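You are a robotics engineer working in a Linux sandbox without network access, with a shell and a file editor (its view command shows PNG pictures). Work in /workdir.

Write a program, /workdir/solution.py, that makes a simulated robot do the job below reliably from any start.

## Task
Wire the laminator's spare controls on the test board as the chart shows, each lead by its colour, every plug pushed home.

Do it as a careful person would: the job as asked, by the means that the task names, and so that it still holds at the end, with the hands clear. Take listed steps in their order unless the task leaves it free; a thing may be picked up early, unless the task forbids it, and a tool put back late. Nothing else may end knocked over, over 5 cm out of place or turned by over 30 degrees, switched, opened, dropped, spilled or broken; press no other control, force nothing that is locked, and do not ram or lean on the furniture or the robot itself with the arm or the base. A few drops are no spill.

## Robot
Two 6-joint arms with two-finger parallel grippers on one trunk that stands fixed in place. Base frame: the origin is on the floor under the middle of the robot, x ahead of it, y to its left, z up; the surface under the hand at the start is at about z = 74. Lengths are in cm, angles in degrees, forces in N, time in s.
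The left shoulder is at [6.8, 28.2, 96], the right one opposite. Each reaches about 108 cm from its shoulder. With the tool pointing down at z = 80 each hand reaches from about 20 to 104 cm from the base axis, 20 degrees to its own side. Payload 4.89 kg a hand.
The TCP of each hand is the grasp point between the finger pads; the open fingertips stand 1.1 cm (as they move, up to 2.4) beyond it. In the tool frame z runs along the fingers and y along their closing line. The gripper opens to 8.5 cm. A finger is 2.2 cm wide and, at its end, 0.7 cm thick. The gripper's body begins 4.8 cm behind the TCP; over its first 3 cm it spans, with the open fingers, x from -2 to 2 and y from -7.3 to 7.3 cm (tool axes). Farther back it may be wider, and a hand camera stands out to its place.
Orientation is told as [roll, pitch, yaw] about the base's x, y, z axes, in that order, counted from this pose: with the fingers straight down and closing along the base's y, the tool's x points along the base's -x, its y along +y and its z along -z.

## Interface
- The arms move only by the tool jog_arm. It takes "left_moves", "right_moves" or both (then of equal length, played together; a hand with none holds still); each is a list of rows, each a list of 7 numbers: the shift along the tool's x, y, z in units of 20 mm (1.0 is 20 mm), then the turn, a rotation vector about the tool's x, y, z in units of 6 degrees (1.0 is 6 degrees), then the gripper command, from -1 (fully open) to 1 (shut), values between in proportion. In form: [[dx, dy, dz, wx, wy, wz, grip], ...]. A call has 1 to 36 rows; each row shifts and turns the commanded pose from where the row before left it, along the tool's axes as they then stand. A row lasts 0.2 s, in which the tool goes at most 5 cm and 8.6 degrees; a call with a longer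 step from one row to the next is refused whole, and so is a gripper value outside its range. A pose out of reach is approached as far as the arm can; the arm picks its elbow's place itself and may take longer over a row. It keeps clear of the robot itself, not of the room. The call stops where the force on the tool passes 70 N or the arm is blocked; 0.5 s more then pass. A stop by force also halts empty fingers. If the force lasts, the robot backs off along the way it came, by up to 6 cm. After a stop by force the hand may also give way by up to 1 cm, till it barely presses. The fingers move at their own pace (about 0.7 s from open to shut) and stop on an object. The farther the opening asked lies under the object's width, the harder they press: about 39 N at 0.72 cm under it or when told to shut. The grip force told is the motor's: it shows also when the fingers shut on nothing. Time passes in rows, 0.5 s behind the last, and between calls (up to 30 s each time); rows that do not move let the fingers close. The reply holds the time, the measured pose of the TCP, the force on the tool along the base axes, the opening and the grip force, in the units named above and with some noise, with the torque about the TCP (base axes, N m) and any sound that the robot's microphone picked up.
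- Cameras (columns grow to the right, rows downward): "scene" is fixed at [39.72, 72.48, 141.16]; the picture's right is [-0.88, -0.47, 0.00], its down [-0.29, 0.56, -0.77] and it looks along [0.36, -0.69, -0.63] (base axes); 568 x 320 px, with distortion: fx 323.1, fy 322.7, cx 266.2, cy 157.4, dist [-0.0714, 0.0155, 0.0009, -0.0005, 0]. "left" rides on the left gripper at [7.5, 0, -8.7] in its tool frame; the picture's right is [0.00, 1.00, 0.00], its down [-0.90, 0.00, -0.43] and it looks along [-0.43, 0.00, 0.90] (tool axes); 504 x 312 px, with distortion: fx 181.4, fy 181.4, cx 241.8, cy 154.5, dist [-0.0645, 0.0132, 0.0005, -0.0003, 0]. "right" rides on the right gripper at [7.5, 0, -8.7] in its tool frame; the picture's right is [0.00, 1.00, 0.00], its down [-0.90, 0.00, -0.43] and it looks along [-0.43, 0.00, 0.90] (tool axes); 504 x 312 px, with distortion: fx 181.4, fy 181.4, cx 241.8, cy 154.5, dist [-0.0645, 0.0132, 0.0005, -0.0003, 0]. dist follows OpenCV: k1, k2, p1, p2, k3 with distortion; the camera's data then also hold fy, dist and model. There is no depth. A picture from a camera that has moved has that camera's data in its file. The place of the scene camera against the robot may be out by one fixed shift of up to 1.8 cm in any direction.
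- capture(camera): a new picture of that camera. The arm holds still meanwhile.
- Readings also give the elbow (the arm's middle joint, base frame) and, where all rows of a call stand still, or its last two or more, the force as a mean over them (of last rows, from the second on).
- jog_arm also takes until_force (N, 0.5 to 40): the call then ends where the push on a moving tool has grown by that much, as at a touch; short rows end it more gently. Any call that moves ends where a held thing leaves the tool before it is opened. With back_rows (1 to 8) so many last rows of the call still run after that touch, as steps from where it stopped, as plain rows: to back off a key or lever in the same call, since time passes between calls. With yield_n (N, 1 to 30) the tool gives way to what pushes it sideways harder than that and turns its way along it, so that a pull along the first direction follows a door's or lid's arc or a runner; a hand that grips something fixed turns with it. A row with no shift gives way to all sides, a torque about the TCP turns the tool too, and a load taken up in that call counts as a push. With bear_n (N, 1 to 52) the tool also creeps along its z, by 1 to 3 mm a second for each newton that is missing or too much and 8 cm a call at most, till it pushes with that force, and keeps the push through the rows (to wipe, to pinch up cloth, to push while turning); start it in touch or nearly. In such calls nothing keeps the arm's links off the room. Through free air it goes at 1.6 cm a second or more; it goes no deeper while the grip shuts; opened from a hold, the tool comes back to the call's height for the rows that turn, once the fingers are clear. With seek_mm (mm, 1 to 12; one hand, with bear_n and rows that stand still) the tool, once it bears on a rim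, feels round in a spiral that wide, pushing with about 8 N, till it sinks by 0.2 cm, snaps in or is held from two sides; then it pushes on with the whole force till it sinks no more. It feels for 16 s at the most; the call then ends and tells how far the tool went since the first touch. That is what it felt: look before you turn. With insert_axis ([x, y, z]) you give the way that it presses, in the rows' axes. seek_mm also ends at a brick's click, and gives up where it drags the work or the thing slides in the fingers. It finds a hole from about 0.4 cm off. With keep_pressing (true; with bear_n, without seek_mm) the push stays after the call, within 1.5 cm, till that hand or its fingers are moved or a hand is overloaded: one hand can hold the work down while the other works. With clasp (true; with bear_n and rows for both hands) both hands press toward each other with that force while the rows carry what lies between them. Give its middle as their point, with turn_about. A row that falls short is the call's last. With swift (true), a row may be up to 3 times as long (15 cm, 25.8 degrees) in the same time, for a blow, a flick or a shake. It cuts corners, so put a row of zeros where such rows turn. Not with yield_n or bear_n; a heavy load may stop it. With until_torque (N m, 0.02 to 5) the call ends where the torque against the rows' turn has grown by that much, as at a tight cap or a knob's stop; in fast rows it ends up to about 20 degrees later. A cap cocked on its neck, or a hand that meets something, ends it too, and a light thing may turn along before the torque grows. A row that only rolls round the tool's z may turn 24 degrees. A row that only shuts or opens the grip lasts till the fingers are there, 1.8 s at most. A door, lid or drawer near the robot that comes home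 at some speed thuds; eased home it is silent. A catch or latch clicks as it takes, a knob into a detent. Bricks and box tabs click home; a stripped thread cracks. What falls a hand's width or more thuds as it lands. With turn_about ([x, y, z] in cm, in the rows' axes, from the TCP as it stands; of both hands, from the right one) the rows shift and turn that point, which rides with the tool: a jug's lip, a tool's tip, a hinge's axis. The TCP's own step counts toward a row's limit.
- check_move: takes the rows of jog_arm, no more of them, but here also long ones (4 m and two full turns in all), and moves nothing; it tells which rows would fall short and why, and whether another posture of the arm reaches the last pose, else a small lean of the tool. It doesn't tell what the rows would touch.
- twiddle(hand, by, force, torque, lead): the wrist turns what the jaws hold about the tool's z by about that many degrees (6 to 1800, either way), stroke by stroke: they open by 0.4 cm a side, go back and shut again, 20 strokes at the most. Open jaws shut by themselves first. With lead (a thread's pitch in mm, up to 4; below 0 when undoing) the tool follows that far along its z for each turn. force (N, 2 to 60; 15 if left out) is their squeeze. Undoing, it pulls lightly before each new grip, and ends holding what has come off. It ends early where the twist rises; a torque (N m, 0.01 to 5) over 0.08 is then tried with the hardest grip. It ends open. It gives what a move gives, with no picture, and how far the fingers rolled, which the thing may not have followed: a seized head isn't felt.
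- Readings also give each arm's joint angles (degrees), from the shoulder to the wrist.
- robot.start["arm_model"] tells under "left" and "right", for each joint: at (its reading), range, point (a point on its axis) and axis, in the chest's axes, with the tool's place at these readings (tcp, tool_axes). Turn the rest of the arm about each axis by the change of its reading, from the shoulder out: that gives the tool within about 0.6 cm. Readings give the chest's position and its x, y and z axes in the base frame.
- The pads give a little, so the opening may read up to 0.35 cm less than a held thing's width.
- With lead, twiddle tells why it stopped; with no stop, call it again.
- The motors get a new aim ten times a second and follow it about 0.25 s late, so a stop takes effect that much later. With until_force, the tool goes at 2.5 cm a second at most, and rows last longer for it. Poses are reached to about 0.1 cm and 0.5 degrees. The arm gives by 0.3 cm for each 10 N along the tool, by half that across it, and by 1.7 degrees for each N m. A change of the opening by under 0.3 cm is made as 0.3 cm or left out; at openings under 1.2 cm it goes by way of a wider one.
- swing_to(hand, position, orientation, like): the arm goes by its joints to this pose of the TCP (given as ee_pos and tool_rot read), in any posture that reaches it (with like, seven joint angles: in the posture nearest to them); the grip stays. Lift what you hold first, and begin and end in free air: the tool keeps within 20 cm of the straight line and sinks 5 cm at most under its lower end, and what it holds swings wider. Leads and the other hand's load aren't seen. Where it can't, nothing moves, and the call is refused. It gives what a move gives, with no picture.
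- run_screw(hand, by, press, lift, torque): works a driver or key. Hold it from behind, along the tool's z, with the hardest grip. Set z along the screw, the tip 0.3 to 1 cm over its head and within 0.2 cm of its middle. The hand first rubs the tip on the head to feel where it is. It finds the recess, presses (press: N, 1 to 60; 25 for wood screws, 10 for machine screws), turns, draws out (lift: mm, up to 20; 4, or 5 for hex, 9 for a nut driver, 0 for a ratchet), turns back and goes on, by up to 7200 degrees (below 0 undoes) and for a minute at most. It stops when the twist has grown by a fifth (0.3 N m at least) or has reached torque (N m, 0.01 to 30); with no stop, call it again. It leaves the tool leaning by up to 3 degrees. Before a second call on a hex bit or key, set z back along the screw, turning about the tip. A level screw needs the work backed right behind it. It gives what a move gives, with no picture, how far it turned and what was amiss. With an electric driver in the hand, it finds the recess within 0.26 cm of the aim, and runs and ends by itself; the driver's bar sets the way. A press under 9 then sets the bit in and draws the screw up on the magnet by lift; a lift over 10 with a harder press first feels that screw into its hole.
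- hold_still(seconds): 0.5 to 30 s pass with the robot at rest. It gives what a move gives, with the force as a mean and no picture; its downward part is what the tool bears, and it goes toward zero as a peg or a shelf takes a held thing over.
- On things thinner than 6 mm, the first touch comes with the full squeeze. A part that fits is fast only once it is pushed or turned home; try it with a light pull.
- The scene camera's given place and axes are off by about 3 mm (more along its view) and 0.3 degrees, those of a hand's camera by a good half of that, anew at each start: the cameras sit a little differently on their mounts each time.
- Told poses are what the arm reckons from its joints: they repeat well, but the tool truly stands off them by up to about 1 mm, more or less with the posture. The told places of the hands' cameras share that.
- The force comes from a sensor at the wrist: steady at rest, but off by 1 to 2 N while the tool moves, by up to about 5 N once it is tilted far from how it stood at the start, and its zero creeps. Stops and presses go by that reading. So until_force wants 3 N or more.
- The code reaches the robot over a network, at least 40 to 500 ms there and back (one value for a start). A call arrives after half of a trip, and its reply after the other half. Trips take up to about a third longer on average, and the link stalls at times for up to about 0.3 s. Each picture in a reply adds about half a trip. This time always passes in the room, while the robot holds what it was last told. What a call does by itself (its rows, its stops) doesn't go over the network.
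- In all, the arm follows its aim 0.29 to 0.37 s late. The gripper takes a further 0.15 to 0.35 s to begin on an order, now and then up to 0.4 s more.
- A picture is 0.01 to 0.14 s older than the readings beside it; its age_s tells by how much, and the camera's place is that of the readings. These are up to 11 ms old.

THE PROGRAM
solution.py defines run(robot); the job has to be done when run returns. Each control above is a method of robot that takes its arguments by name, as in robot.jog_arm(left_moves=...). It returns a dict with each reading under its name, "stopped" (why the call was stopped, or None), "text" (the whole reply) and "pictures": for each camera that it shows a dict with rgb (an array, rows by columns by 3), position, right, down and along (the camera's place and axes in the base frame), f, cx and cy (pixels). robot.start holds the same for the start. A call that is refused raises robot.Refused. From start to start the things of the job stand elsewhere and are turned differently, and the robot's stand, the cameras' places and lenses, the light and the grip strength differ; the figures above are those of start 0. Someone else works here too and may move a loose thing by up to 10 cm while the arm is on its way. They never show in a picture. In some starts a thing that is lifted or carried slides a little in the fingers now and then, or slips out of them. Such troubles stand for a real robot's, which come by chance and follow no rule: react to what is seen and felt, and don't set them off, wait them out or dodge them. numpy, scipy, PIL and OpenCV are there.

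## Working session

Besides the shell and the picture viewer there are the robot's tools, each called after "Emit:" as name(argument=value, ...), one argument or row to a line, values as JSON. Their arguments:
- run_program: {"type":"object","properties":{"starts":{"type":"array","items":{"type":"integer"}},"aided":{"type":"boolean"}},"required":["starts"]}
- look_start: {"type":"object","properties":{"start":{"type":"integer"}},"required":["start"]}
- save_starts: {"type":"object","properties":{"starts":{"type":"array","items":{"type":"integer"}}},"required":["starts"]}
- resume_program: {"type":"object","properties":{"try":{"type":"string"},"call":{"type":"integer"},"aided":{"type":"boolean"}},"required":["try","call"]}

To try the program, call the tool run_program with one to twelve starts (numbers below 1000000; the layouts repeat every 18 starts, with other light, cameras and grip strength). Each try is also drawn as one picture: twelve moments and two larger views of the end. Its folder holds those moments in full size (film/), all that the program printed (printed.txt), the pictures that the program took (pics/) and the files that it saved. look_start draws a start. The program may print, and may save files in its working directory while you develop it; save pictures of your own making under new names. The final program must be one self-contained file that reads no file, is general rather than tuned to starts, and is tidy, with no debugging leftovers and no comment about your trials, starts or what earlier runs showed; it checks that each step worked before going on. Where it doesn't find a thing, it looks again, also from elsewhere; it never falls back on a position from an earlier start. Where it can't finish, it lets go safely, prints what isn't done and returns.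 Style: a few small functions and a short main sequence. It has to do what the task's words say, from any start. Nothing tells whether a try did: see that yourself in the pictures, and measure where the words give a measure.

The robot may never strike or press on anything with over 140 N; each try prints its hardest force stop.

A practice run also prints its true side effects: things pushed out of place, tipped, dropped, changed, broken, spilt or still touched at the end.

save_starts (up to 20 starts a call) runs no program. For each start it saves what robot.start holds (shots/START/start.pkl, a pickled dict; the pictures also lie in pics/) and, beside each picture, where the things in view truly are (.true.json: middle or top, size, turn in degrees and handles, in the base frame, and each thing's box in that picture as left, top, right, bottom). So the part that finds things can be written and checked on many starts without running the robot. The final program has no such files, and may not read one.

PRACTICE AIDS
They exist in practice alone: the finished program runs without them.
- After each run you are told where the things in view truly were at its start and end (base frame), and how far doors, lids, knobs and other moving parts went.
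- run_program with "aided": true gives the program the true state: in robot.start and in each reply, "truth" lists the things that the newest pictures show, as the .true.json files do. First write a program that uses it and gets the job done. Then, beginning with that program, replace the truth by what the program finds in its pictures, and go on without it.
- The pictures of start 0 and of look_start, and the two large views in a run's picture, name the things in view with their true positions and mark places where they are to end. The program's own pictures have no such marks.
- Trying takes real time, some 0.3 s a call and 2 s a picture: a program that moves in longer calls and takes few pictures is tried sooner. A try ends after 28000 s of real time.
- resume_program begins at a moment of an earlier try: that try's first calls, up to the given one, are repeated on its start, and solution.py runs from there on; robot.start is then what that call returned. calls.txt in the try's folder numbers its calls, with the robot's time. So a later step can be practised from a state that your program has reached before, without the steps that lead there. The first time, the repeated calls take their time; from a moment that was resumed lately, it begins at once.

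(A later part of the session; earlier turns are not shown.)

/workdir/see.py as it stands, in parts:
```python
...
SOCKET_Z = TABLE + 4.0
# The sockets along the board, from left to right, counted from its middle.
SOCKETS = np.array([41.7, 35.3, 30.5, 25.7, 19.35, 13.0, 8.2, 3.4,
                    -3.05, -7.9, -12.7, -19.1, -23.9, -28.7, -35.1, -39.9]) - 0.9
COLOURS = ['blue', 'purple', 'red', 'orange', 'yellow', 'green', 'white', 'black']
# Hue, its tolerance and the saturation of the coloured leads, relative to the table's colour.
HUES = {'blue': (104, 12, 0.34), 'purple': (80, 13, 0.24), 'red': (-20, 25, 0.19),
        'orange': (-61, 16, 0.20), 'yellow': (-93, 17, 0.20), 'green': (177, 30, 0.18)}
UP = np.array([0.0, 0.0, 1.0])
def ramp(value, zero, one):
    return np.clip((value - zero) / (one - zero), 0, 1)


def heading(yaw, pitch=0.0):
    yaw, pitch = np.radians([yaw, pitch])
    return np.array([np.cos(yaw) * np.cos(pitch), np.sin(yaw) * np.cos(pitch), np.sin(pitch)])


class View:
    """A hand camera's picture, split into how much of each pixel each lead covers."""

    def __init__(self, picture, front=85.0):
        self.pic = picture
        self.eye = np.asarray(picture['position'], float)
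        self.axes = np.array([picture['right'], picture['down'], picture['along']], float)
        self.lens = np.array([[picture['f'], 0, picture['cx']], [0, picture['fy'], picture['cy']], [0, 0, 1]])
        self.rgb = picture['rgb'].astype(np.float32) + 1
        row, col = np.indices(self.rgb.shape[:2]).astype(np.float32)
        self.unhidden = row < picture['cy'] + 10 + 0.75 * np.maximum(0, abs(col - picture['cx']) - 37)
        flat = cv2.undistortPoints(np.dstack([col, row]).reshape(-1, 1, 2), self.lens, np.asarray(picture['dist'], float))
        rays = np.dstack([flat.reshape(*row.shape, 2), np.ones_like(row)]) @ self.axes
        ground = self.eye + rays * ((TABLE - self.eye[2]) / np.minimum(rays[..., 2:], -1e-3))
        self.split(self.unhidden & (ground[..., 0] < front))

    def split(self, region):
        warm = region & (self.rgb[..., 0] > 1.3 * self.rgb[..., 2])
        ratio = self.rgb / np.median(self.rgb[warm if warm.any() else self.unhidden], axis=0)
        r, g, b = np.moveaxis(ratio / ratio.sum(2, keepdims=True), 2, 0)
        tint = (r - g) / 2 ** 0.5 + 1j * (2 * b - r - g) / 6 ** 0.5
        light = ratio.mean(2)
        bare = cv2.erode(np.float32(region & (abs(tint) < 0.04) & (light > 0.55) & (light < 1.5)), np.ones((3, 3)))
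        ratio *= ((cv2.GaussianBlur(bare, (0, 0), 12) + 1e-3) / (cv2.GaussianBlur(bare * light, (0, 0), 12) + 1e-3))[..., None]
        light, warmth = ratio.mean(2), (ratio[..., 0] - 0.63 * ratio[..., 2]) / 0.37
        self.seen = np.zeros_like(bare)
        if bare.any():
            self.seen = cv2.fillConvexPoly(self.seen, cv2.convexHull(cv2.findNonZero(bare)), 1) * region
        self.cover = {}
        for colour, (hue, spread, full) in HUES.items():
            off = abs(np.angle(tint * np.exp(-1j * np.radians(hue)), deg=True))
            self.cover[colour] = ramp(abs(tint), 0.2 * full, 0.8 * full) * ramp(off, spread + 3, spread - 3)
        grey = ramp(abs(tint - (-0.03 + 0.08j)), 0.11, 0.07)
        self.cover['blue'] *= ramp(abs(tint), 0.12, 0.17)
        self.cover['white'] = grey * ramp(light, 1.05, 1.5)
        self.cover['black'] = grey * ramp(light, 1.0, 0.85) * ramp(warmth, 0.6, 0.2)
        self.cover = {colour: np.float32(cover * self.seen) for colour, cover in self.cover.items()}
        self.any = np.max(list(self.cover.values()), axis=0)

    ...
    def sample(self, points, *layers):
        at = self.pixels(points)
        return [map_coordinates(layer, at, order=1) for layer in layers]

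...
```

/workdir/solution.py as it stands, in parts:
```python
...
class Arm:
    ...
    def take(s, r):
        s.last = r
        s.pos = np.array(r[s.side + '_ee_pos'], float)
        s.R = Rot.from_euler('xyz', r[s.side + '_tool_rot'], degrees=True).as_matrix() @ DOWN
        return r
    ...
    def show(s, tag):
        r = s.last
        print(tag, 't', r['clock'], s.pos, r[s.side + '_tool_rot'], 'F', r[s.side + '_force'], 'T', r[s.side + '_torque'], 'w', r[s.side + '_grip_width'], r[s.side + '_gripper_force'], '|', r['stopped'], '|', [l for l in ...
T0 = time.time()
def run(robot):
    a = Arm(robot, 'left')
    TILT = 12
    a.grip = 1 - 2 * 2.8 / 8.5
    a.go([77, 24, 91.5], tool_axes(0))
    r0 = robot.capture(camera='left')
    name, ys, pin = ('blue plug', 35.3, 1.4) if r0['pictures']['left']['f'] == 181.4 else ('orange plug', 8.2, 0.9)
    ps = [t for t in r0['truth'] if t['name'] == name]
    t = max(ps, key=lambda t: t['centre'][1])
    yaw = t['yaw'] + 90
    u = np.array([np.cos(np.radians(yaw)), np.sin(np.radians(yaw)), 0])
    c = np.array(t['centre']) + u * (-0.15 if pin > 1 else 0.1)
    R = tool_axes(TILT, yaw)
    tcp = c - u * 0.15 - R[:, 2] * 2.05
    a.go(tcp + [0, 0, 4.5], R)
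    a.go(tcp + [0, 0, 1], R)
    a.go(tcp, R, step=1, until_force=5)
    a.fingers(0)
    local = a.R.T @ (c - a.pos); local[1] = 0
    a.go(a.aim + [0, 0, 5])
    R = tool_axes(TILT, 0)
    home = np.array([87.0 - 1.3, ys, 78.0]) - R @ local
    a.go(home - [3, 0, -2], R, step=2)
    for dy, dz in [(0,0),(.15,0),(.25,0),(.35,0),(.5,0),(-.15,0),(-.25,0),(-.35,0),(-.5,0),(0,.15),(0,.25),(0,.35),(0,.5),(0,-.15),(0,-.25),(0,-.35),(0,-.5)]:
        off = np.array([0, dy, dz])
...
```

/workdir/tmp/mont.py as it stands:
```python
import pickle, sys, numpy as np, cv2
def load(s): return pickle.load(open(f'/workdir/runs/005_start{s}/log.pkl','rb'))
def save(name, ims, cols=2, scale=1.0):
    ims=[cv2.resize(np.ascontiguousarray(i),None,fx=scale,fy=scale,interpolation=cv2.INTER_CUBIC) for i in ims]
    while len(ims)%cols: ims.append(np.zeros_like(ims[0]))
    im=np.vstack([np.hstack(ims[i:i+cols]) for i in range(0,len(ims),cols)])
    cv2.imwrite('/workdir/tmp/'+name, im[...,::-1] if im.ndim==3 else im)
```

View /workdir/tmp/a.png

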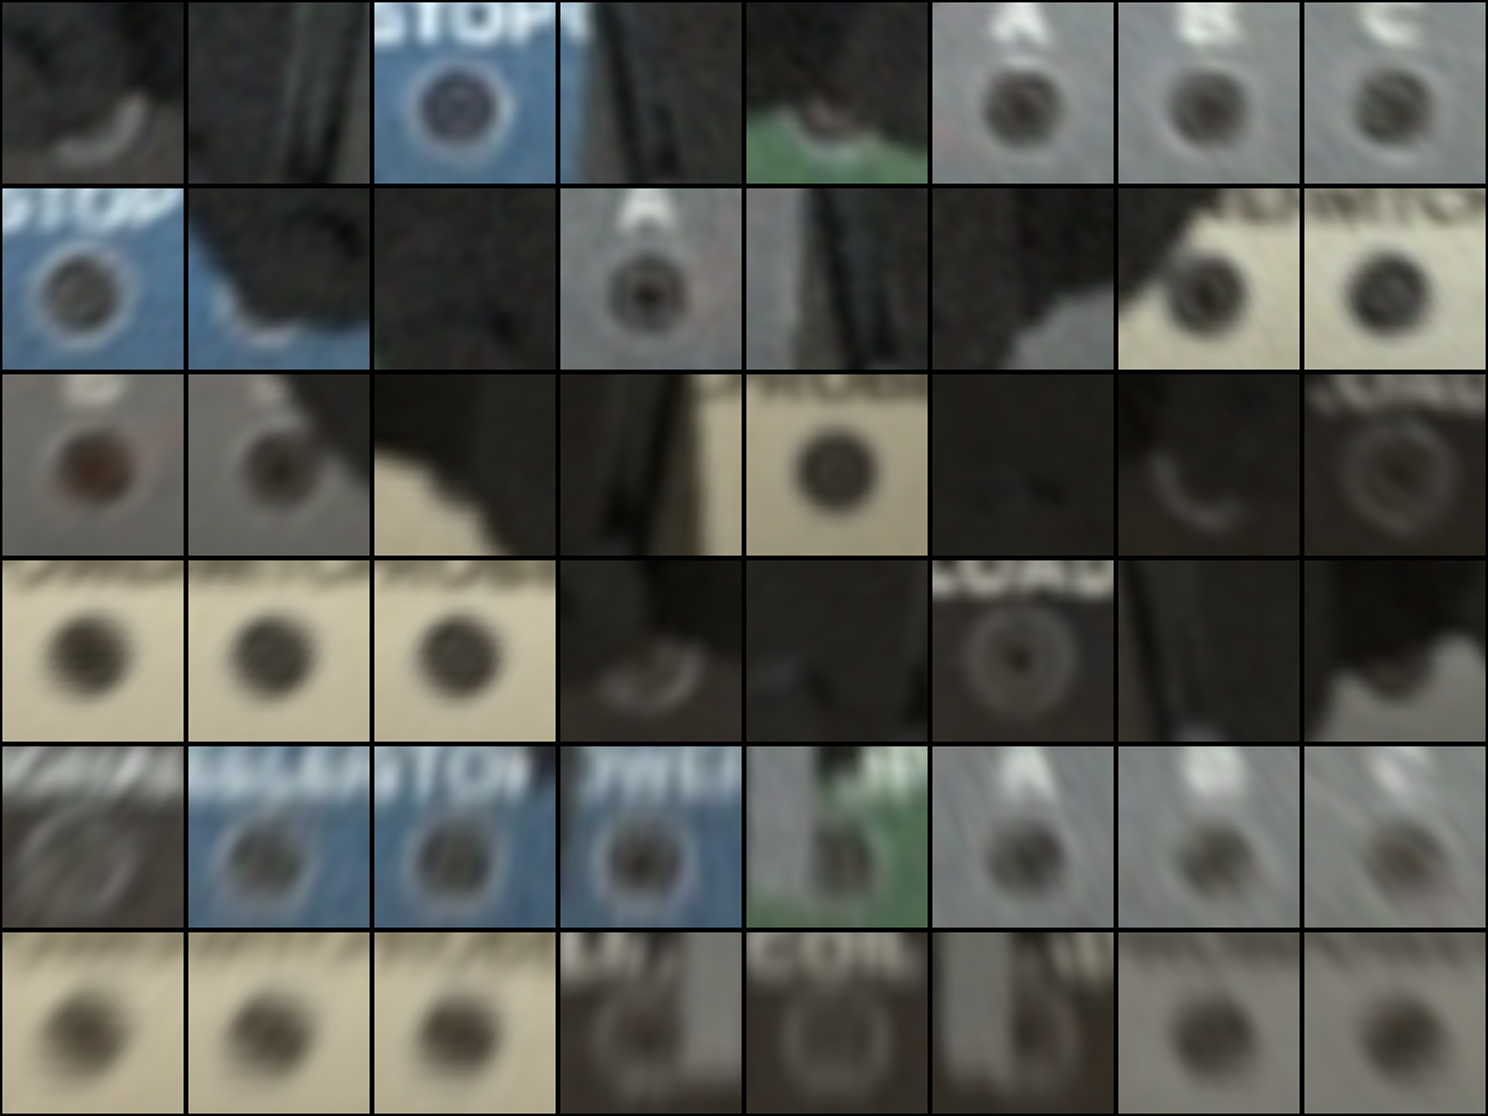

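View /workdir/tmp/b.png

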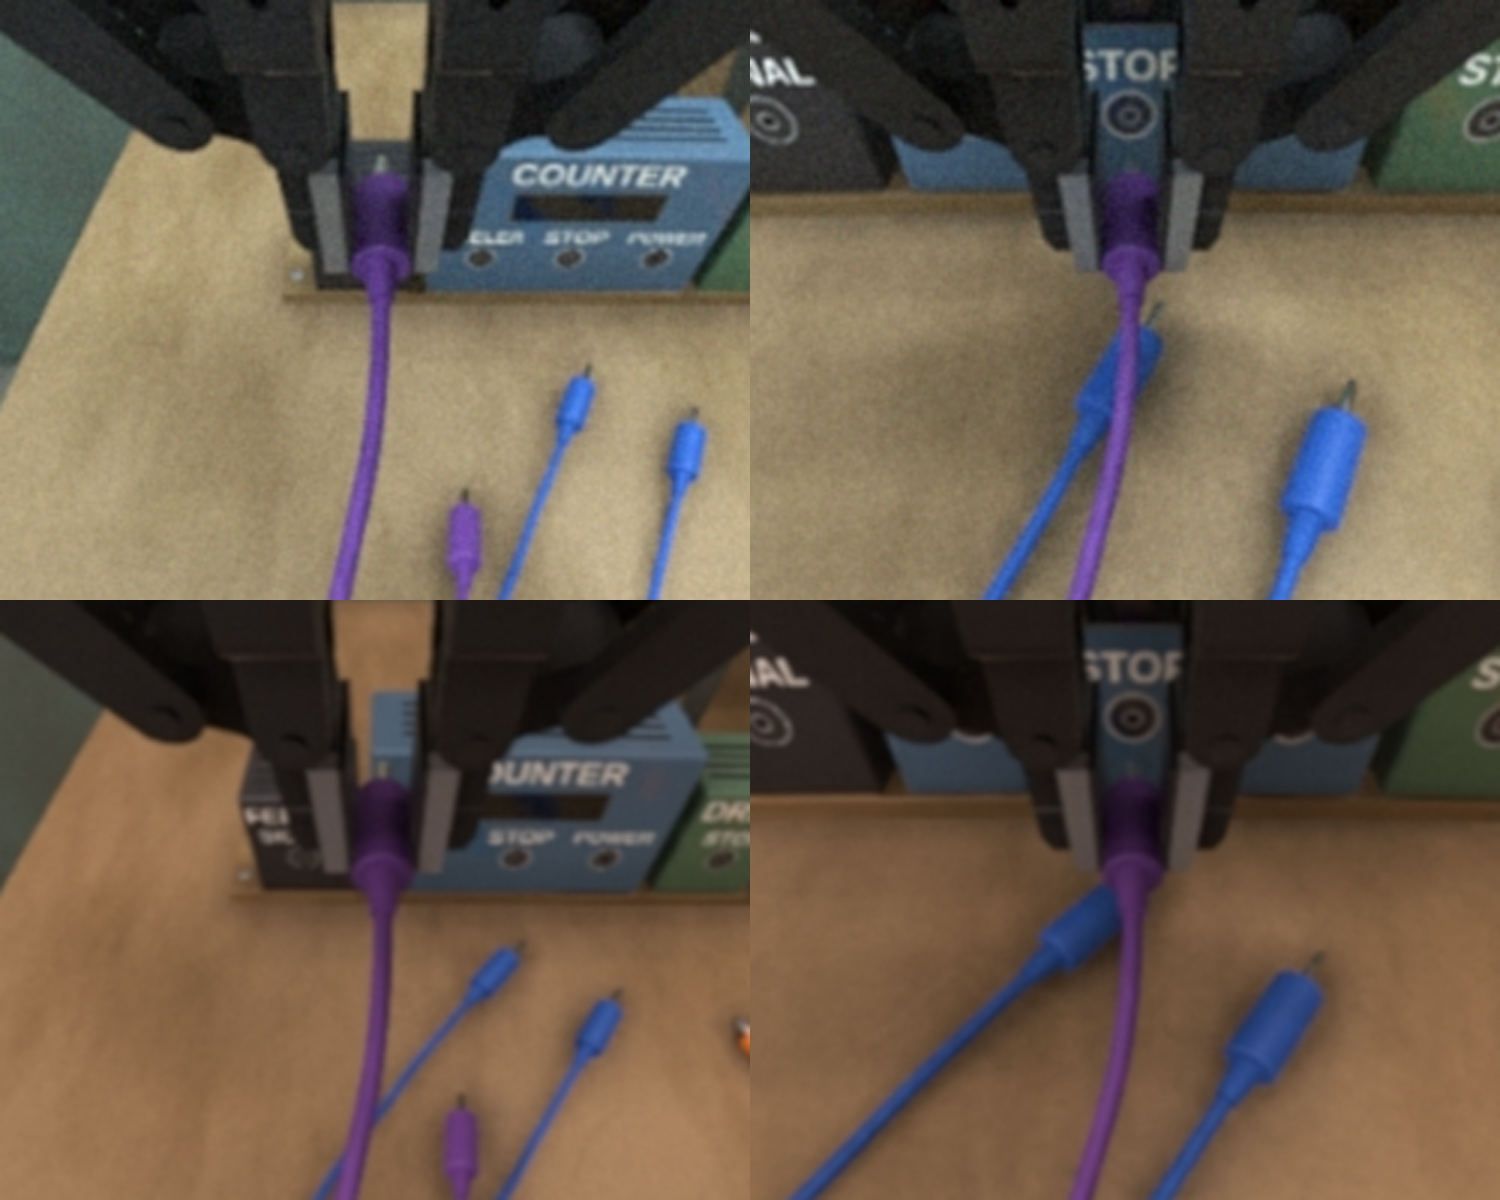

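```bash
cd /workdir; python - <<'E'
s=open('see.py').read()
a=s.index("# The sockets along"); b=s.index("COLOURS =")
s=s[:a]+'''MODULES = {'feeler': ['signal'], 'counter': ['feeler', 'stop', 'power'], 'drive': ['stop'],
           'power unit': ['A', 'B', 'C'], 'thermostat': ['power', 'switch', 'probe'],
           'relay': ['line', 'coil', 'load'], 'heater': ['probe', 'power']}
NAMES = [(number, f'{module} {name}') for number, (module, names) in enumerate(MODULES.items()) for name in names]
# How far each socket lies to the left of the board's middle.
SOCKETS = {name: 40.8 - 4.8 * index - 1.6 * number for index, (number, name) in enumerate(NAMES)}
'''+s[b:]
s=s.replace('''    def __init__(self, picture, front=85.0):
        self.pic = picture
        self.eye = np.asarray(picture['position'], float)
        self.axes = np.array([picture['right'], picture['down'], picture['along']], float)
''','''    def __init__(self, picture, front=85.0, mount=(0, 0, 0)):
        self.pic = picture
        self.axes = np.array([picture['right'], picture['down'], picture['along']], float)
        self.eye = picture['position'] + np.dot(mount, self.axes)
''')
s=s.replace('''        self.cover['black'] = grey * ramp(light, 1.0, 0.85) * ramp(warmth, 0.6, 0.2)
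''','''        fringe = cv2.dilate(np.max([self.cover[colour] for colour in HUES], axis=0), np.ones((3, 3)))
        self.cover['black'] = grey * ramp(light, 1.0, 0.85) * ramp(warmth, 0.55, 0.15) * (1 - fringe)
''')
s=s.replace("ramp(light, 1.05, 1.5)","ramp(light, 1.1, 1.5)")
s+='''

def socket_at(board, left):
    """The place of the socket that lies so far left of the middle of the board = (x, y, yaw)."""
    return np.array([board[0], board[1], SOCKET_Z]) + np.multiply.outer(left, heading(board[2] + 90))


def ring_match(view, middle, yaw, reach, cell):
    """How much each place of the board's face, within reach (sideways, upward) of middle, looks like a socket."""
    size = round(0.95 / cell)
    up, left = np.meshgrid(*[np.arange(-round(r / cell) - size, round(r / cell) + size + 1) * cell for r in reach[::-1]], indexing='ij')
    points = middle + left[..., None] * heading(yaw + 90) + up[..., None] * UP
    red, unhidden = view.sample(points, view.rgb[..., 0], view.unhidden)
    ring = ramp(np.hypot(*np.mgrid[-size:size + 1, -size:size + 1]) * cell, 0.45, 0.8)
    match = cv2.matchTemplate(red, np.float32(ring), cv2.TM_CCOEFF_NORMED)
    inner = np.s_[size:-size, size:-size]
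    return match * cv2.erode(unhidden, np.ones((2 * size, 2 * size)))[inner], points[inner]


def search_board(views):
    """The board's rough pose: where its row of sockets meets the most rings."""
    xs, lefts = np.arange(78, 98, 0.25), np.array(list(SOCKETS.values()))
    votes = np.array([sum(cv2.dilate(ramp(ring_match(v, np.array([x, 0, SOCKET_Z]), 0, (60, 0.3), 0.15)[0], 0.5, 0.9), np.ones((5, 3)))[2]
                          for v in views) for x in xs])
    x, y, yaw = np.meshgrid(xs, np.arange(-15, 15, 0.15), np.radians(np.arange(-10, 10.1, 0.5)), indexing='ij')
    score = sum(map_coordinates(votes, [(x - left * np.sin(yaw) - xs[0]) / 0.25, (y + left * np.cos(yaw) + 60) / 0.15], order=1)
                for left in lefts)
    best = np.unravel_index(score.argmax(), score.shape)
    return np.array([x[best], y[best], np.degrees(yaw[best])])


def fit_board(views):
    """The board's pose and the shift of the camera on its mount, from the rings seen; None if too few fit."""
    board, sightings = search_board(views), []
    for view in views:
        for left in SOCKETS.values():
            match, points = ring_match(view, socket_at(board, left), board[2], (0.9, 0.9), 0.03)
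            sight = points[np.unravel_index(match.argmax(), match.shape)] - view.eye
            if match.max() > 0.8 and np.linalg.norm(sight) < 34:
                sightings.append((view, left, sight / np.linalg.norm(sight)))

    def misses(p):
        return np.array([np.cross(socket_at(p, left) - view.eye - p[3:] @ view.axes, sight) for view, left, sight in sightings])
    if len(sightings) < 8:
        return None
    p = least_squares(lambda p: np.r_[misses(p).ravel(), p[3:] * [0.4, 0.4, 0.15]], np.r_[board, 0, 0, 0], loss='cauchy', f_scale=0.1).x
    DEBUG[:] = [board, sightings, misses(p)]
    return (p[:3], p[3:]) if np.mean(np.linalg.norm(misses(p), axis=1) < 0.2) > 0.75 else None
DEBUG = []
'''
s=s.replace("self.unhidden = row < picture['cy'] + 10 + 0.75 * np.maximum(0, abs(col - picture['cx']) - 37)","self.unhidden = np.float32(row < picture['cy'] + 10 + 0.75 * np.maximum(0, abs(col - picture['cx']) - 37))")
s=s.replace("self.split(self.unhidden & (ground","self.split((self.unhidden > 0) & (ground").replace("warm if warm.any() else self.unhidden]","warm if warm.any() else self.unhidden > 0]")
open('see.py','w').write(s)
E
cd tmp; cat > t5.py <<'E'
import sys,time; sys.path.insert(0,'/workdir')
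from mont import *; from see import *
from collections import defaultdict
np.set_printoptions(precision=2,suppress=True,linewidth=200)
R=defaultdict(list)
for s in (0,1,2,5,9,10,12,14,15):
    l=load(s)
    for idx in ((5,6,7,8,9),(0,1,2,3,4)):
        t=time.time()
        views=[View(l[i][2]) for i in idx]
        r=fit_board(views)
        print(s,DEBUG[0] if DEBUG else None,r,len(DEBUG[1]),np.median(np.linalg.norm(DEBUG[2],axis=1)).round(3),round(time.time()-t,1))
        if r:
            for (v,left,sight),m in zip(DEBUG[1],DEBUG[2]): R[round(left,1)].append(np.cross(sight,m))
for k in sorted(R): print(k,len(R[k]),np.median(R[k],0))
E
python t5.py
```

```text
Traceback (most recent call last):
  File "/workdir/tmp/t5.py", line 12, in <module>
    print(s,DEBUG[0] if DEBUG else None,r,len(DEBUG[1]),np.median(np.linalg.norm(DEBUG[2],axis=1)).round(3),round(time.time()-t,1))
                                              ~~~~~^^^
IndexError: list index out of range
```

```bash
cd /workdir/tmp; cat > t6.py <<'E'
import sys,time; sys.path.insert(0,'/workdir')
from mont import *; from see import *
np.set_printoptions(precision=2,suppress=True,linewidth=200)
l=load(0)
views=[View(l[i][2]) for i in (5,6,7,8,9)]
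print(search_board(views))
for v in views:
    print(np.array([ring_match(v,socket_at([87,0.9,0],left),0,(0.9,0.9),0.03)[0].max() for left in SOCKETS.values()]))
m,p=ring_match(views[0], np.array([87, 0, SOCKET_Z]), 0, (60, 0.3), 0.15); print(m.shape,m.max(),p[0,0],p[-1,-1])
E
python t6.py
```

```text
[87.    1.05  0.  ]
[ 0.   -0.   -0.    0.    0.    0.56  0.96  0.97  0.97  0.51  0.    0.    0.    0.    0.    0.  ]
[ 0.38  0.66  0.67  0.   -0.   -0.   -0.   -0.    0.    0.97  0.98  0.29  0.23  0.    0.    0.  ]
[ 0.35  0.73  0.7   0.75 -0.    0.   -0.    0.    0.86  0.97  0.96  0.29  0.3   0.14  0.    0.  ]
[ 0.36  0.65 -0.   -0.   -0.    0.96  0.94  0.94  0.95  0.95  0.08  0.    0.    0.    0.    0.  ]
[-0.   -0.    0.    0.13  0.81  0.94  0.92  0.93  0.    0.    0.    0.    0.    0.    0.    0.  ]
(5, 801) 0.9652932 [ 87.  -60.   77.7] [87.  60.  78.3]
```

```bash
cd /workdir; sed -i 's/red, unhidden = view.sample(points, view.rgb\[..., 0\], view.unhidden)/light, unhidden = view.sample(points, view.rgb.mean(2), view.unhidden)/; s/cv2.matchTemplate(red,/cv2.matchTemplate(light,/; s/np.linalg.norm(sight) < 34/np.linalg.norm(sight) < 40/' see.py; cd tmp; python t6.py; python t5.py
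```

```text
[86.75  1.05  0.  ]
[ 0.   -0.   -0.    0.    0.    0.57  0.97  0.97  0.97  0.51  0.    0.    0.    0.    0.    0.  ]
[ 0.38  0.88  0.89  0.   -0.   -0.   -0.   -0.    0.    0.97  0.98  0.29  0.24  0.    0.    0.  ]
[ 0.36  0.89  0.89  0.89 -0.    0.   -0.    0.    0.86  0.97  0.96  0.29  0.28  0.14  0.    0.  ]
[ 0.36  0.86 -0.   -0.   -0.    0.96  0.94  0.94  0.95  0.95  0.08  0.    0.    0.    0.    0.  ]
[-0.   -0.    0.    0.08  0.88  0.95  0.93  0.93  0.    0.    0.    0.    0.    0.    0.    0.  ]
(5, 801) 0.96742904 [ 87.  -60.   77.7] [87.  60.  78.3]
0 [86.75  1.05  0.  ] (array([86.94,  1.04,  0.01]), array([ 0.  ,  0.16, -0.18])) 19 0.022 2.5
0 [87.    1.05  0.  ] (array([86.91,  0.93, -0.07]), array([-0.  ,  0.03, -0.07])) 17 0.022 2.5
1 [87.   0.9  0. ] (array([86.94,  0.92,  0.05]), array([-0.  ,  0.06, -0.19])) 19 0.038 2.5
1 [87.25  0.9   0.  ] (array([87.04,  0.96, -0.2 ]), array([-0.  , -0.05, -0.28])) 16 0.035 2.5
2 [87.   0.9  0. ] (array([87.06,  0.97,  0.17]), array([-0.  , -0.09,  0.18])) 18 0.024 2.4
2 [87.    1.05  0.  ] (array([86.9,  1. , -0. ]), array([-0.  ,  0.12, -0.32])) 18 0.018 2.3
5 [87.   0.9  0. ] (array([87.02,  1.02, -0.09]), array([-0.  ,  0.03,  0.22])) 17 0.031 2.3
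5 [87.   0.9  0. ] (array([86.99,  0.98, -0.09]), array([ 0.  , -0.05, -0.13])) 16 0.028 2.3
9 [86.75  0.45  0.  ] (array([86.96,  0.61, -0.05]), array([-0.  ,  0.23,  0.14])) 20 0.032 2.4
9 [87.   1.2  0. ] (array([86.86,  1.03,  0.11]), array([-0.  , -0.1 ,  0.04])) 18 0.028 2.5
10 [86.75  0.6  -0.5 ] (array([86.76,  0.7 , -0.59]), array([ 0.  , -0.08,  0.13])) 20 0.066 2.4
10 [86.75  0.3   0.  ] (array([86.93,  0.85, -0.12]), array([ 0.  ,  0.17, -0.68])) 18 0.026 2.4
12 [86.75  0.9   0.  ] (array([86.88,  0.95,  0.02]), array([-0.  ,  0.07,  0.38])) 19 0.022 2.4
12 [87.25  0.9   0.  ] (array([87.  ,  0.98, -0.03]), array([-0.  , -0.06, -0.63])) 16 0.036 2.4
14 [86.75  0.75  0.  ] (array([86.89,  0.84, -0.22]), array([-0.  ,  0.13, -0.19])) 17 0.032 2.4
14 [86.75  1.05  0.  ] (array([86.92,  1.02,  0.05]), array([0.  , 0.16, 0.16])) 18 0.018 2.4
15 [87.    1.05  0.  ] (array([87.03,  1.18, -0.14]), array([ 0.  ,  0.11, -0.07])) 17 0.041 2.4
15 [87.   0.9  0. ] (array([86.97,  1.01, -0.01]), array([ 0.  ,  0.  , -0.39])) 17 0.023 2.3
-40.8 17 [-0. -0. -0.]
-36.0 27 [-0. -0. -0.]
-13.6 40 [-0.   -0.01  0.  ]
-8.8 36 [-0.01 -0.01  0.01]
-4.0 33 [ 0.   -0.01  0.  ]
2.4 34 [ 0.01  0.   -0.  ]
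7.2 36 [0.   0.01 0.  ]
12.0 39 [-0.    0.01  0.  ]
18.4 8 [ 0.    0.04 -0.02]
24.8 7 [-0.01 -0.01 -0.02]
29.6 17 [-0.   -0.01 -0.01]
34.4 26 [-0.01  0.   -0.  ]
```

```bash
cd /workdir; cat > core.py <<'E'
"""Wires the laminator's test board as its chart shows.

Lengths are in cm, angles in degrees, forces in N, all in the base frame.
"""
import cv2
import numpy as np
from scipy.ndimage import map_coordinates
from scipy.optimize import least_squares
from scipy.spatial.transform import Rotation

# The chart: the two sockets that each lead joins.
CHART = {'purple': ('counter stop', 'drive stop'),
         'blue': ('feeler signal', 'counter feeler'),
         'orange': ('power unit B', 'thermostat power'),
         'red': ('counter power', 'power unit A'),
         'yellow': ('thermostat switch', 'relay coil'),
         'white': ('power unit C', 'relay line'),
         'black': ('relay load', 'heater power'),
         'green': ('thermostat probe', 'heater probe')}
# The board's modules and their sockets, from left to right.
MODULES = {'feeler': ['signal'], 'counter': ['feeler', 'stop', 'power'], 'drive': ['stop'],
           'power unit': ['A', 'B', 'C'], 'thermostat': ['power', 'switch', 'probe'],
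           'relay': ['line', 'coil', 'load'], 'heater': ['probe', 'power']}
ROW = [(number, f'{module} {name}') for number, module in enumerate(MODULES) for name in MODULES[module]]
# How far each socket lies to the left of the board's middle.
SOCKETS = {name: 40.8 - 4.8 * index - 1.6 * number for index, (number, name) in enumerate(ROW)}
# The length of each lead's pins.
PINS = {colour: 1.4 if colour in ('blue', 'purple', 'yellow', 'green') else 0.9 for colour in CHART}
# Hue, its tolerance and the saturation of the coloured leads, relative to the table's colour.
HUES = {'blue': (104, 12, 0.34), 'purple': (80, 13, 0.24), 'red': (-20, 25, 0.19),
        'orange': (-61, 16, 0.20), 'yellow': (-93, 17, 0.20), 'green': (177, 30, 0.18)}

TABLE = 74.0
SOCKET_Z = TABLE + 4.0
RADIUS, HALF = 0.7, 1.3     # a plug's body: its radius and half its length
LYING = TABLE + RADIUS      # the height of a lying plug's axis
TILT = 12.0                 # the hand leans back by this much, to stay clear of the modules
OPEN = 2.8                  # the opening around a plug
UP = np.array([0.0, 0.0, 1.0])


def ramp(value, zero, one):
    return np.clip((value - zero) / (one - zero), 0, 1)


def heading(yaw, pitch=0.0):
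    yaw, pitch = np.radians([yaw, pitch])
    return np.array([np.cos(yaw) * np.cos(pitch), np.sin(yaw) * np.cos(pitch), np.sin(pitch)])


def hand_axes(tilt=0.0, yaw=0.0, roll=0.0):
    """The tool's axes, as columns, with the fingers tilted from straight down toward the heading yaw."""
    return Rotation.from_euler('xyz', [roll, -tilt, yaw], degrees=True).as_matrix() @ np.diag([-1.0, 1.0, -1.0])


def socket_at(board, name):
    """The middle of a socket on the board = (x, y, yaw)."""
    return np.array([board[0], board[1], SOCKET_Z]) + SOCKETS[name] * heading(board[2] + 90)


def mounted(picture, mount):
    """The camera's place and axes (as rows), corrected by how it sits on its mount (shift, turn)."""
    axes = np.array([picture['right'], picture['down'], picture['along']], float)
    return picture['position'] + mount[:3] @ axes, Rotation.from_rotvec(mount[3:], degrees=True).as_matrix() @ axes


# ---------------------------------------------------------------- seeing

class View:
    """A hand camera's picture, split into how much of each pixel each lead covers."""

    def __init__(self, picture, mount, face):
        self.picture = picture
        self.eye, self.axes = mounted(picture, mount)
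        self.lens = np.array([[picture['f'], 0, picture['cx']], [0, picture['fy'], picture['cy']], [0, 0, 1]])
        rgb = np.float32(picture['rgb']) + 1
        self.grey = rgb.mean(2)
        row, col = np.float32(np.indices(self.grey.shape))
        past_fingers = row < picture['cy'] + 10 + 0.75 * np.maximum(0, abs(col - picture['cx']) - 37)
        self.unhidden = np.float32(past_fingers)
        flat = cv2.undistortPoints(np.dstack([col, row]).reshape(-1, 1, 2), self.lens, np.array(picture['dist'], float))
        rays = np.dstack([flat.reshape(*row.shape, 2), np.ones_like(row)]) @ self.axes
        ground_x = self.eye[0] + rays[..., 0] * (TABLE - self.eye[2]) / np.minimum(rays[..., 2], -1e-3)
        self.split(rgb, past_fingers & (ground_x < face - 0.3))

    def split(self, rgb, region):
        """Sets seen (where the table is the background), cover (for each lead) and any (for all of them)."""
        wood = region & (rgb[..., 0] > 1.25 * rgb[..., 2])
        ratio = rgb / np.median(rgb[wood if wood.any() else ~wood], axis=0)
        r, g, b = np.moveaxis(ratio / ratio.sum(2, keepdims=True), 2, 0)
        tint, light = (r - g) / 2 ** 0.5 + 1j * (2 * b - r - g) / 6 ** 0.5, ratio.mean(2)
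        bare = cv2.erode(np.float32(wood & (abs(tint) < 0.04) & (light > 0.55) & (light < 1.5)), np.ones((3, 3)))
        self.seen = np.zeros_like(bare)
        if bare.any():
            self.seen = cv2.fillConvexPoly(self.seen, cv2.convexHull(cv2.findNonZero(bare)), 1) * region
        shade = (cv2.GaussianBlur(bare * light, (0, 0), 12) + 1e-3) / (cv2.GaussianBlur(bare, (0, 0), 12) + 1e-3)
        light, warmth = light / shade, (ratio[..., 0] - 0.63 * ratio[..., 2]) / 0.37 / shade
        cover = {}
        for colour, (hue, spread, full) in HUES.items():
            off = abs(np.angle(tint * np.exp(-1j * np.radians(hue)), deg=True))
            cover[colour] = ramp(abs(tint), 0.2 * full, 0.8 * full) * ramp(off, spread + 3, spread - 3)
        cover['blue'] *= ramp(abs(tint), 0.12, 0.17)
        fringe = cv2.dilate(np.max(list(cover.values()), axis=0), np.ones((3, 3)))
        colourless = ramp(abs(tint - (-0.03 + 0.08j)), 0.11, 0.07) * (1 - fringe)
        cover['white'] = colourless * ramp(light, 1.1, 1.5)
        cover['black'] = colourless * ramp(light, 1.0, 0.85) * ramp(warmth, 0.55, 0.15)
        self.cover = {colour: np.float32(cover[colour] * self.seen) for colour in cover}
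        self.any = np.max(list(self.cover.values()), axis=0)

    def sample(self, points, *layers):
        """Each layer's values where the points appear in the picture."""
        x, y, z = np.moveaxis((points - self.eye) @ self.axes.T, -1, 0)
        x, y = np.clip([x, y] / np.maximum(z, 0.1), -2, 2)
        k1, k2, p1, p2, k3 = self.picture['dist']
        r2 = x * x + y * y
        gain = 1 + r2 * (k1 + r2 * (k2 + r2 * k3))
        col = self.lens[0, 2] + self.lens[0, 0] * (x * gain + 2 * p1 * x * y + p2 * (r2 + 2 * x * x))
        row = self.lens[1, 2] + self.lens[1, 1] * (y * gain + 2 * p2 * x * y + p1 * (r2 + 2 * y * y))
        return [map_coordinates(layer, [row, col], order=1) for layer in layers]

    def evidence(self, points, colour):
        """A lead's cover at the points, and how much that counts: another lead may hide it."""
        cover, anything, seen = self.sample(points, self.cover[colour], self.any, self.seen)
        return cover, seen * (1 - 0.8 * (anything - cover))


def ring_match(view, middle, yaw, reach, cell):
    """How much the places of an upright plane within reach (up, sideways) of middle look like a socket."""
    size = round(0.95 / cell)
    rows, cols = (round(extent / cell) + size for extent in reach)
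    up, left = np.mgrid[-rows:rows + 1, -cols:cols + 1] * cell
    points = middle + left[..., None] * heading(yaw + 90) + up[..., None] * UP
    grey, unhidden = view.sample(points, view.grey, view.unhidden)
    ring = np.float32(ramp(np.hypot(*np.mgrid[-size:size + 1, -size:size + 1]) * cell, 0.45, 0.8))
    inner = np.s_[size:-size, size:-size]
    return cv2.matchTemplate(grey, ring, cv2.TM_CCOEFF_NORMED) * cv2.erode(unhidden, np.ones_like(ring))[inner], points[inner]


def search_board(views):
    """The board's rough pose: where its row of sockets meets the most rings."""
    def rings(view, x):
        match = ring_match(view, np.array([x, 0, SOCKET_Z]), 0, (0.3, 60), 0.15)[0]
        return cv2.dilate(ramp(match, 0.5, 0.9), np.ones((1, 3))).max(0)
    xs = np.arange(78, 98, 0.25)
    votes = np.array([sum(rings(view, x) for view in views) for x in xs])
    x, y, yaw = np.meshgrid(xs, np.arange(-15, 15, 0.15), np.radians(np.arange(-10, 10.1, 0.5)))
    score = sum(map_coordinates(votes, [(x - left * np.sin(yaw) - xs[0]) / 0.25, (y + left * np.cos(yaw) + 60) / 0.15], order=1)
                for left in SOCKETS.values())
    best = score.argmax()
    return np.array([x.flat[best], y.flat[best], np.degrees(yaw.flat[best])])


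def fit_board(views):
    """The board's pose and the camera's mount that explain the rings seen, or None where too few agree."""
    board, sightings = search_board(views), []
    for view in views:
        for name in SOCKETS:
            match, points = ring_match(view, socket_at(board, name), board[2], (1.1, 1.1), 0.03)
            sight = points.reshape(-1, 3)[match.argmax()] - view.eye
            if match.max() > 0.8 and np.linalg.norm(sight) < 40:
                sightings.append((view.picture, name, view.axes @ sight / np.linalg.norm(sight)))

    def misses(p):
        cameras = [mounted(picture, p[3:]) for picture, _, _ in sightings]
        return np.array([np.cross(socket_at(p, name) - eye, sight @ axes) for (eye, axes), (_, name, sight) in zip(cameras, sightings)])
    if len(sightings) < 10:
        return None
    p = least_squares(lambda p: np.r_[misses(p).ravel(), p[3:] * [0.3, 0.3, 0.1, 0.3, 0.3, 0.3]],
                      np.r_[board, np.zeros(6)], loss='cauchy', f_scale=0.1).x
    log('board', p, len(sightings), np.median(np.linalg.norm(misses(p), axis=1)))
    return (p[:3], p[3:]) if np.mean(np.linalg.norm(misses(p), axis=1) < 0.2) > 0.75 else None


def outline(along, across, slant=0.0):
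    """The silhouette of a plug's body and sleeve; slant rounds the ends as an oblique view does."""
    bulge = slant * np.sqrt(np.maximum(0, RADIUS ** 2 - across ** 2))
    body = np.maximum(abs(across) - RADIUS, (abs(along) - HALF - bulge) / np.hypot(1, slant))
    sleeve = np.maximum(abs(across) - np.interp(along, [-2.6, -2.4, -HALF], [0.2, 0.3, 0.4]), along)
    return ramp(np.minimum(body, sleeve), 0.1, -0.1)


def mismatch(pose, views, colour):
    """Point by point, how the views differ from a plug at pose = (x, y, z, yaw, pitch), and the points' weights."""
    along, across = np.mgrid[-30:25, -11:12] * 0.1
    axis, errors, weights = heading(*pose[3:]), [], []
    for view in views:
        sight = (pose[:3] - view.eye) / np.linalg.norm(pose[:3] - view.eye)
        side = np.cross(axis, sight)
        sine = np.linalg.norm(side)
        cover, weight = view.evidence(pose[:3] + along[..., None] * axis + across[..., None] * side / sine, colour)
        errors.append(cover - outline(along, across, abs(axis @ sight) / sine))
        weights.append(weight)
    return np.ravel(errors), np.ravel(weights)


def misfit(pose, views, colour):
    errors, weights = mismatch(pose, views, colour)
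    return (weights @ errors ** 2 + 20) / (weights.sum() + 20)


def fit_plug(pose, views, colour):
    """The plug's pose, near the given one, that best explains the views."""
    def residuals(p):
        return np.r_[mismatch(p, views, colour)[0] * weights, 2 * (p[2] - LYING), 0.05 * p[4]]
    for _ in range(2):
        weights = np.sqrt(mismatch(pose, views, colour)[1])
        pose = least_squares(residuals, pose, x_scale=[1, 1, 1, 30, 30], loss='soft_l1', f_scale=0.5, max_nfev=12).x
    return pose


def find_plugs(views, colour, middle, reach, cell=0.15):
    """The poses of a lead's loose plugs within reach (x, y) of middle, the surest first."""
    x, y = np.meshgrid(*[np.arange(m - r, m + r, cell) for m, r in zip(middle, reach)])
    covers, weights = np.swapaxes([v.evidence(np.dstack([x, y, np.full_like(x, LYING)]), colour) for v in views], 0, 1)
    plan = np.float32((covers * weights).sum(0) / (weights.sum(0) + 0.05))
    dy, dx = np.mgrid[-24:25, -24:25] * cell
    yaws, scores, plugs = np.arange(-180, 180, 10), [], []
    for cos, sin, _ in map(heading, yaws):
        along, across = dx * cos + dy * sin, dy * cos - dx * sin
        kernel = np.float32((2 * outline(along, across) - 1) * (abs(across) < 1.15) * (abs(along + 0.4) < 3))
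        scores.append(cv2.filter2D(plan, -1, kernel / kernel[kernel > 0].sum(), borderType=cv2.BORDER_CONSTANT))
    score, turn = np.max(scores, axis=0), np.argmax(scores, axis=0)
    for at in (score.argmax() for _ in range(4) if score.max() > 0.25):
        pose = fit_plug(np.array([x.flat[at], y.flat[at], LYING, yaws[turn.flat[at]], 0]), views, colour)
        score[np.hypot(x - x.flat[at], y - y.flat[at]) < 1.3] = 0
        log('  cand', colour, pose, misfit(pose, views, colour))
        if misfit(pose, views, colour) < 0.125 and pose[2] < SOCKET_Z - 1 and all(np.linalg.norm((pose - other)[:3]) > 1.2 for other in plugs):
            plugs.append(pose)
    return sorted(plugs, key=lambda pose: misfit(pose, views, colour))


def occupied(views, points, colours):
    """How surely a lead of one of these colours is at each point: all views that see the point must show it."""
    samples = np.array([view.sample(points, view.seen, *[view.cover[colour] for colour in colours]) for view in views])
    seen, covers = samples[:, :1], samples[:, 1:]
    return ramp((covers + 1 - seen).min(0).max(0), 0.3, 0.7) * (seen.sum((0, 1)) > 1.5)


def crowding(views, plug, colour):
    """How much lies beside a plug on the table, and how much higher up, where the fingers come down (cm2)."""
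    along, across, up = np.mgrid[-15:10:2, -23:24, -5:42:2] * 0.1
    points = plug[:3] + along[..., None] * heading(plug[3]) + across[..., None] * heading(plug[3] + 90) + up[..., None] * UP
    there = np.maximum(occupied(views, points, [other for other in CHART if other != colour]),
                       occupied(views, points, [colour]) * (abs(across) > 1.1))
    return 0.02 * there[..., 0].sum(), 0.02 * there[..., 4:].max(2).sum()


# ---------------------------------------------------------------- moving

class Arm:
    """One arm with its camera, and the board as this arm sees it."""

    def __init__(self, robot, side):
        self.robot, self.side, self.outward = robot, side, 1 if side == 'left' else -1
        self.grip = 1 - 2 * OPEN / 8.5
        self.board, self.mount, self.trim = None, np.zeros(6), np.zeros(3)
        self.read(robot.start)

    def read(self, reply):
        self.reply = reply
        roll, pitch, yaw = reply[self.side + '_tool_rot']
        self.pos, self.axes = np.array(reply[self.side + '_ee_pos'], float), hand_axes(-pitch, yaw, roll)
        self.width = reply[self.side + '_grip_width']
        self.snapped = 'snap' in reply.get('text', '')

    def jog(self, rows, **options):
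        reply = self.robot.jog_arm(**{self.side + '_moves': [[*map(float, row), self.grip] for row in rows]}, **options)
        self.read(reply)
        if reply['stopped']:
            log('    stop', reply['stopped'], self.pos, self.width)
        return not reply['stopped']

    def move(self, pos, axes=None, step=4.0, **options):
        """Goes straight to a pose, step cm a row; False if something stopped the hand."""
        shift = pos - self.pos
        turn = Rotation.from_matrix(self.axes.T @ (self.axes if axes is None else axes)).as_rotvec(degrees=True)
        count = int(np.clip(np.ceil(max(np.linalg.norm(shift) / step, np.linalg.norm(turn) / 7)), 1, 36))
        on_the_way = [self.axes @ Rotation.from_rotvec(turn * row / count, degrees=True).as_matrix() for row in range(count)]
        return self.jog([[*(shift @ now / count / 2), *(turn / count / 6)] for now in on_the_way], **options)

    def fingers(self, width):
        self.grip = 1 - 2 * width / 8.5
        self.jog([np.zeros(6)])

    def holds_plug(self):
        return 1.2 < self.width < 1.55

    def look(self, pos, axes):
        self.move(np.array(pos, float), axes)
        picture = self.robot.capture(camera=self.side)['pictures'][self.side]
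        note(self, picture)
        return View(picture, self.mount, np.inf if self.board is None else self.board[0])

    def park(self):
        self.move(np.array([self.pos[0], self.pos[1], max(self.pos[2], TABLE + 20)]))
        self.move(np.array([60, 42 * self.outward, TABLE + 30]), hand_axes())


def find_board(arm):
    """Looks at the arm's half of the board from several sides; the turned wrist also shows how the camera sits."""
    views = []
    for back in (0, 4, -3):
        for x, y, z, tilt, yaw in ((80, 30, 16, 25, -35), (82, 20, 17, 0, 0), (80, 14, 16, 30, 0), (80, -4, 16, 25, 35)):
            views.append(arm.look([x - back, (y - back) * arm.outward, TABLE + z], hand_axes(tilt, yaw * arm.outward)))
        found = fit_board(views)
        if found:
            arm.board, arm.mount = found
            return True
    return False


def survey(arm, y, back=0.0):
    """Three views of the table in front of the board, around y."""
    side = 1 if arm.pos[1] > y else -1
    return [arm.look([arm.board[0] - x - back, y + side * dy, TABLE + 17.5 + back / 2], hand_axes())
            for x, dy in ((10, 10), (6, 0), (10, -10))]


def look_closely(arm, plug):
    """Three views of a plug from above, with the hand turned as for the grasp."""
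    ahead, left, axes = heading(plug[3]), heading(plug[3] + 90), hand_axes(TILT, plug[3])
    above = np.array([plug[0], plug[1], TABLE + 11.5])
    spots = [above + forth * ahead + aside * left for forth, aside in ((-1, 5.5), (-1, -5.5), (1.5, 0))]
    return [arm.look([min(x, arm.board[0] - 3.5), y, z], axes) for x, y, z in spots]


def grasp(arm, plug):
    """Takes the plug by its body; gives the body's middle in the tool's axes, or None."""
    if plug[2] < LYING + 0.15 and abs(plug[4]) < 3:
        plug = np.array([plug[0], plug[1], LYING, plug[3], 0])
    axes = hand_axes(TILT + plug[4], plug[3])
    target = plug[:3] - 0.35 * heading(*plug[3:]) - 2.05 * axes[:, 2]
    arm.move(target + 4.5 * UP, axes)
    arm.move(target, axes, step=0.5, until_force=5)
    log('  down', arm.pos - target)
    arm.fingers(0)
    log('  shut', arm.pos - target, arm.width)
    if arm.holds_plug():
        return (plug[:3] - arm.pos) @ arm.axes * [1, 0, 1]
    let_go(arm)


def let_go(arm):
    arm.fingers(OPEN)
    arm.move(arm.pos - 5 * arm.axes[:, 2], step=1.5)
    arm.move(np.array([arm.pos[0], arm.pos[1], TABLE + 13]))


def choose_landing(arm, views, colour):
    """The socket to begin with and the y of the freest place to lay the other plug down, within the cord's reach."""
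    def cost(socket, y):
        dx, dy = np.mgrid[-3:3.1:0.2, -4:4.1:0.1]
        points = np.dstack([arm.board[0] - 13.5 + dx, y + dy, np.full_like(dx, TABLE + 0.3)])
        there = occupied(views, points, [other for other in CHART if other != colour])
        return 0.02 * (there * np.exp(-(dy / 2.5) ** 2)).sum() + 0.01 * (abs(y - socket_at(arm.board, socket)[1]) - 10) ** 2
    left, right = CHART[colour]
    options = [(socket, socket_at(arm.board, socket)[1] + sign * away) for socket, sign in ((left, -1), (right, 1)) for away in range(6, 16)]
    best = min(options, key=lambda option: cost(*option))
    log('  landing', best, cost(*best))
    return best


def hoist_and_lay(arm, socket, landing):
    """Lifts the lead clear of all others and lays its other plug down on top, pointing at the board."""
    face, y = arm.board[0], socket_at(arm.board, socket)[1]
    axes = hand_axes(TILT, arm.board[2])
    path = [((arm.pos[0] - 1, arm.pos[1], 8), arm.axes), ((face - 9, arm.pos[1], 39), axes), ((face - 5, landing, 39), axes),
            ((face - 7, landing, 33), axes), ((face - 17, 0.7 * landing + 0.3 * y, 21), axes), ((face - 15, y, 12), axes)]
    for index, (pos, turn) in enumerate(path):
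        options = {'until_force': 6} if index < 2 else {}
        if not arm.move(pos + TABLE * UP, turn, step=2, **options) or not arm.holds_plug():
            return False
    return True


def insert(arm, socket, colour, held):
    """Feels for the socket around where it was seen and pushes the plug home; True once it has snapped in."""
    axes, inward = hand_axes(TILT, arm.board[2]), heading(arm.board[2])
    touching = socket_at(arm.board, socket) + arm.trim - (HALF + PINS[colour]) * inward - axes @ held
    if not (arm.move(np.array([arm.pos[0], arm.pos[1], max(arm.pos[2], TABLE + 9)]), step=2, until_force=6)
            and arm.move(touching - 2 * inward + 3 * UP, axes, step=2)):
        return False
    probes = [(0, 0)] + [(0.3, turn) for turn in (90, 270, 30, 210, 150, 330)] + [(0.58, turn) for turn in range(0, 360, 30)]
    for radius, turn in probes:
        aim = touching + radius * (np.cos(np.radians(turn)) * heading(arm.board[2] + 90) + np.sin(np.radians(turn)) * UP)
        arm.move(aim - 0.7 * inward, axes, step=1)
        arm.move(aim - 0.5 * inward, axes)
        if not arm.holds_plug():
            return False
        arm.move(aim + PINS[colour] * inward, axes, step=0.2, until_force=10)
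        log('  probe', radius, turn, arm.pos - touching, arm.snapped)
        if (arm.pos - touching) @ inward > 0.35:
            for force in (28, 40):
                if not arm.snapped:
                    arm.move(arm.pos + 2.5 * inward, axes, step=0.12, until_force=force)
                    log('  push', force, arm.pos - touching, arm.snapped, arm.width)
            if arm.snapped:
                return True
        arm.move(arm.pos - ((arm.pos - aim) @ inward + 0.5) * inward, step=1)
    return False


def put_down(arm, held):
    """Lays the held plug on the table in front of the board."""
    if arm.holds_plug():
        axes = hand_axes(TILT, arm.board[2])
        target = np.array([arm.board[0] - 9, arm.pos[1], LYING]) - axes @ held
        arm.move(target + 4 * UP, axes, step=2)
        arm.move(target, axes, step=0.5, until_force=4)
    let_go(arm)


def wire(arm, colour, seated):
    """Plugs in both ends of a lead, looking anew before each grasp."""
    y = np.mean([socket_at(arm.board, socket)[1] for socket in CHART[colour]])
    lost = 0
    for _ in range(8):
        free = [socket for socket in CHART[colour] if socket not in seated]
        if not free:
            return
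        log(colour, free, arm.reply['clock'])
        views = survey(arm, y, back=8 * (lost % 2))
        plugs = find_plugs(views, colour, (arm.board[0] - 16, y), (16, 40))[:len(free)]
        if not plugs:
            lost += 1
            continue
        costs = [crowding(views, plug, colour) for plug in plugs]
        log('  crowd', *costs)
        plug = plugs[np.argmin([low + 4 * high for low, high in costs])]
        y = plug[1]
        close = look_closely(arm, plug)
        again = find_plugs(close, colour, plug, (2, 2))
        if not again:
            continue
        plug = min(again, key=lambda other: np.linalg.norm((other - plug)[:3]))
        log('  plug', plug, crowding(close, plug, colour))
        held = grasp(arm, plug)
        if held is None:
            continue
        socket, carried = free[0], True
        if len(free) == 2:
            socket, y = choose_landing(arm, views, colour)
            carried = hoist_and_lay(arm, socket, y)
        if carried and insert(arm, socket, colour, held):
            seated.add(socket)
            let_go(arm)
        else:
            log('  FAILED', socket)
            put_down(arm, held)


def check(arm, colours, seated):
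    """Looks down on the sockets and forgets those in which no plug of the right colour is seen."""
    for colour in colours:
        for socket in seated.intersection(CHART[colour]):
            place = socket_at(arm.board, socket)
            view = arm.look(place + [1, 0, 14], hand_axes())
            pose = np.r_[place - HALF * heading(arm.board[2]), arm.board[2], 0]
            log('check', socket, misfit(pose, [view], colour))


def run(robot):
    arms, seated = [Arm(robot, 'left'), Arm(robot, 'right')], set()
    for arm in arms:
        arm.park()
    for arm in arms:
        colours = [colour for colour, ends in CHART.items() if sum(SOCKETS[end] for end in ends) * arm.outward > 0]
        if find_board(arm):
            for colour in colours:
                wire(arm, colour, seated)
            check(arm, colours, seated)
        arm.park()
    for colour, ends in CHART.items():
        for end in set(ends) - seated:
            print(f'Not done: no {colour} plug in {end}.')
E
cat > dev.py <<'E'


import pickle
LOG, PICS = [], []
def log(*a):
    LOG.append(' '.join(np.array2string(np.asarray(x, float), precision=2, suppress_small=True, max_line_width=300) if isinstance(x, np.ndarray) or (isinstance(x, tuple) and not isinstance(x[0], str)) else f'{x:.3f}' if isinstance(x, (float, np.floating)) else str(x) for x in a))
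def note(arm, picture):
    LOG.append(f'    pic {len(PICS)}')
    PICS.append((arm.side, {**picture, 'rgb': None}, arm.mount, arm.board))
_run = run
def run(robot):
    try:
        _run(robot)
    finally:
        open('log.txt', 'w').write('\n'.join(LOG) + '\n')
        pickle.dump(PICS, open('pics.pkl', 'wb'))
        print('fails', sum('FAILED' in l for l in LOG), 'probes', sum(l.startswith('  probe') for l in LOG), 'grasps', sum(l.startswith('  shut') for l in LOG))
E
cat core.py dev.py > solution.py; python -c "import solution"; ls runs/005_start0/pics | head -5; head -5 runs/005_start0/calls.txt | cut -c1-300
```

```text
000_left.json
000_left.png
000_right.json
000_right.png
000_scene.json
1 2.3 s jog_arm
2 2.4 s capture
3 4.3 s jog_arm
4 4.4 s capture
5 5.8 s jog_arm
```

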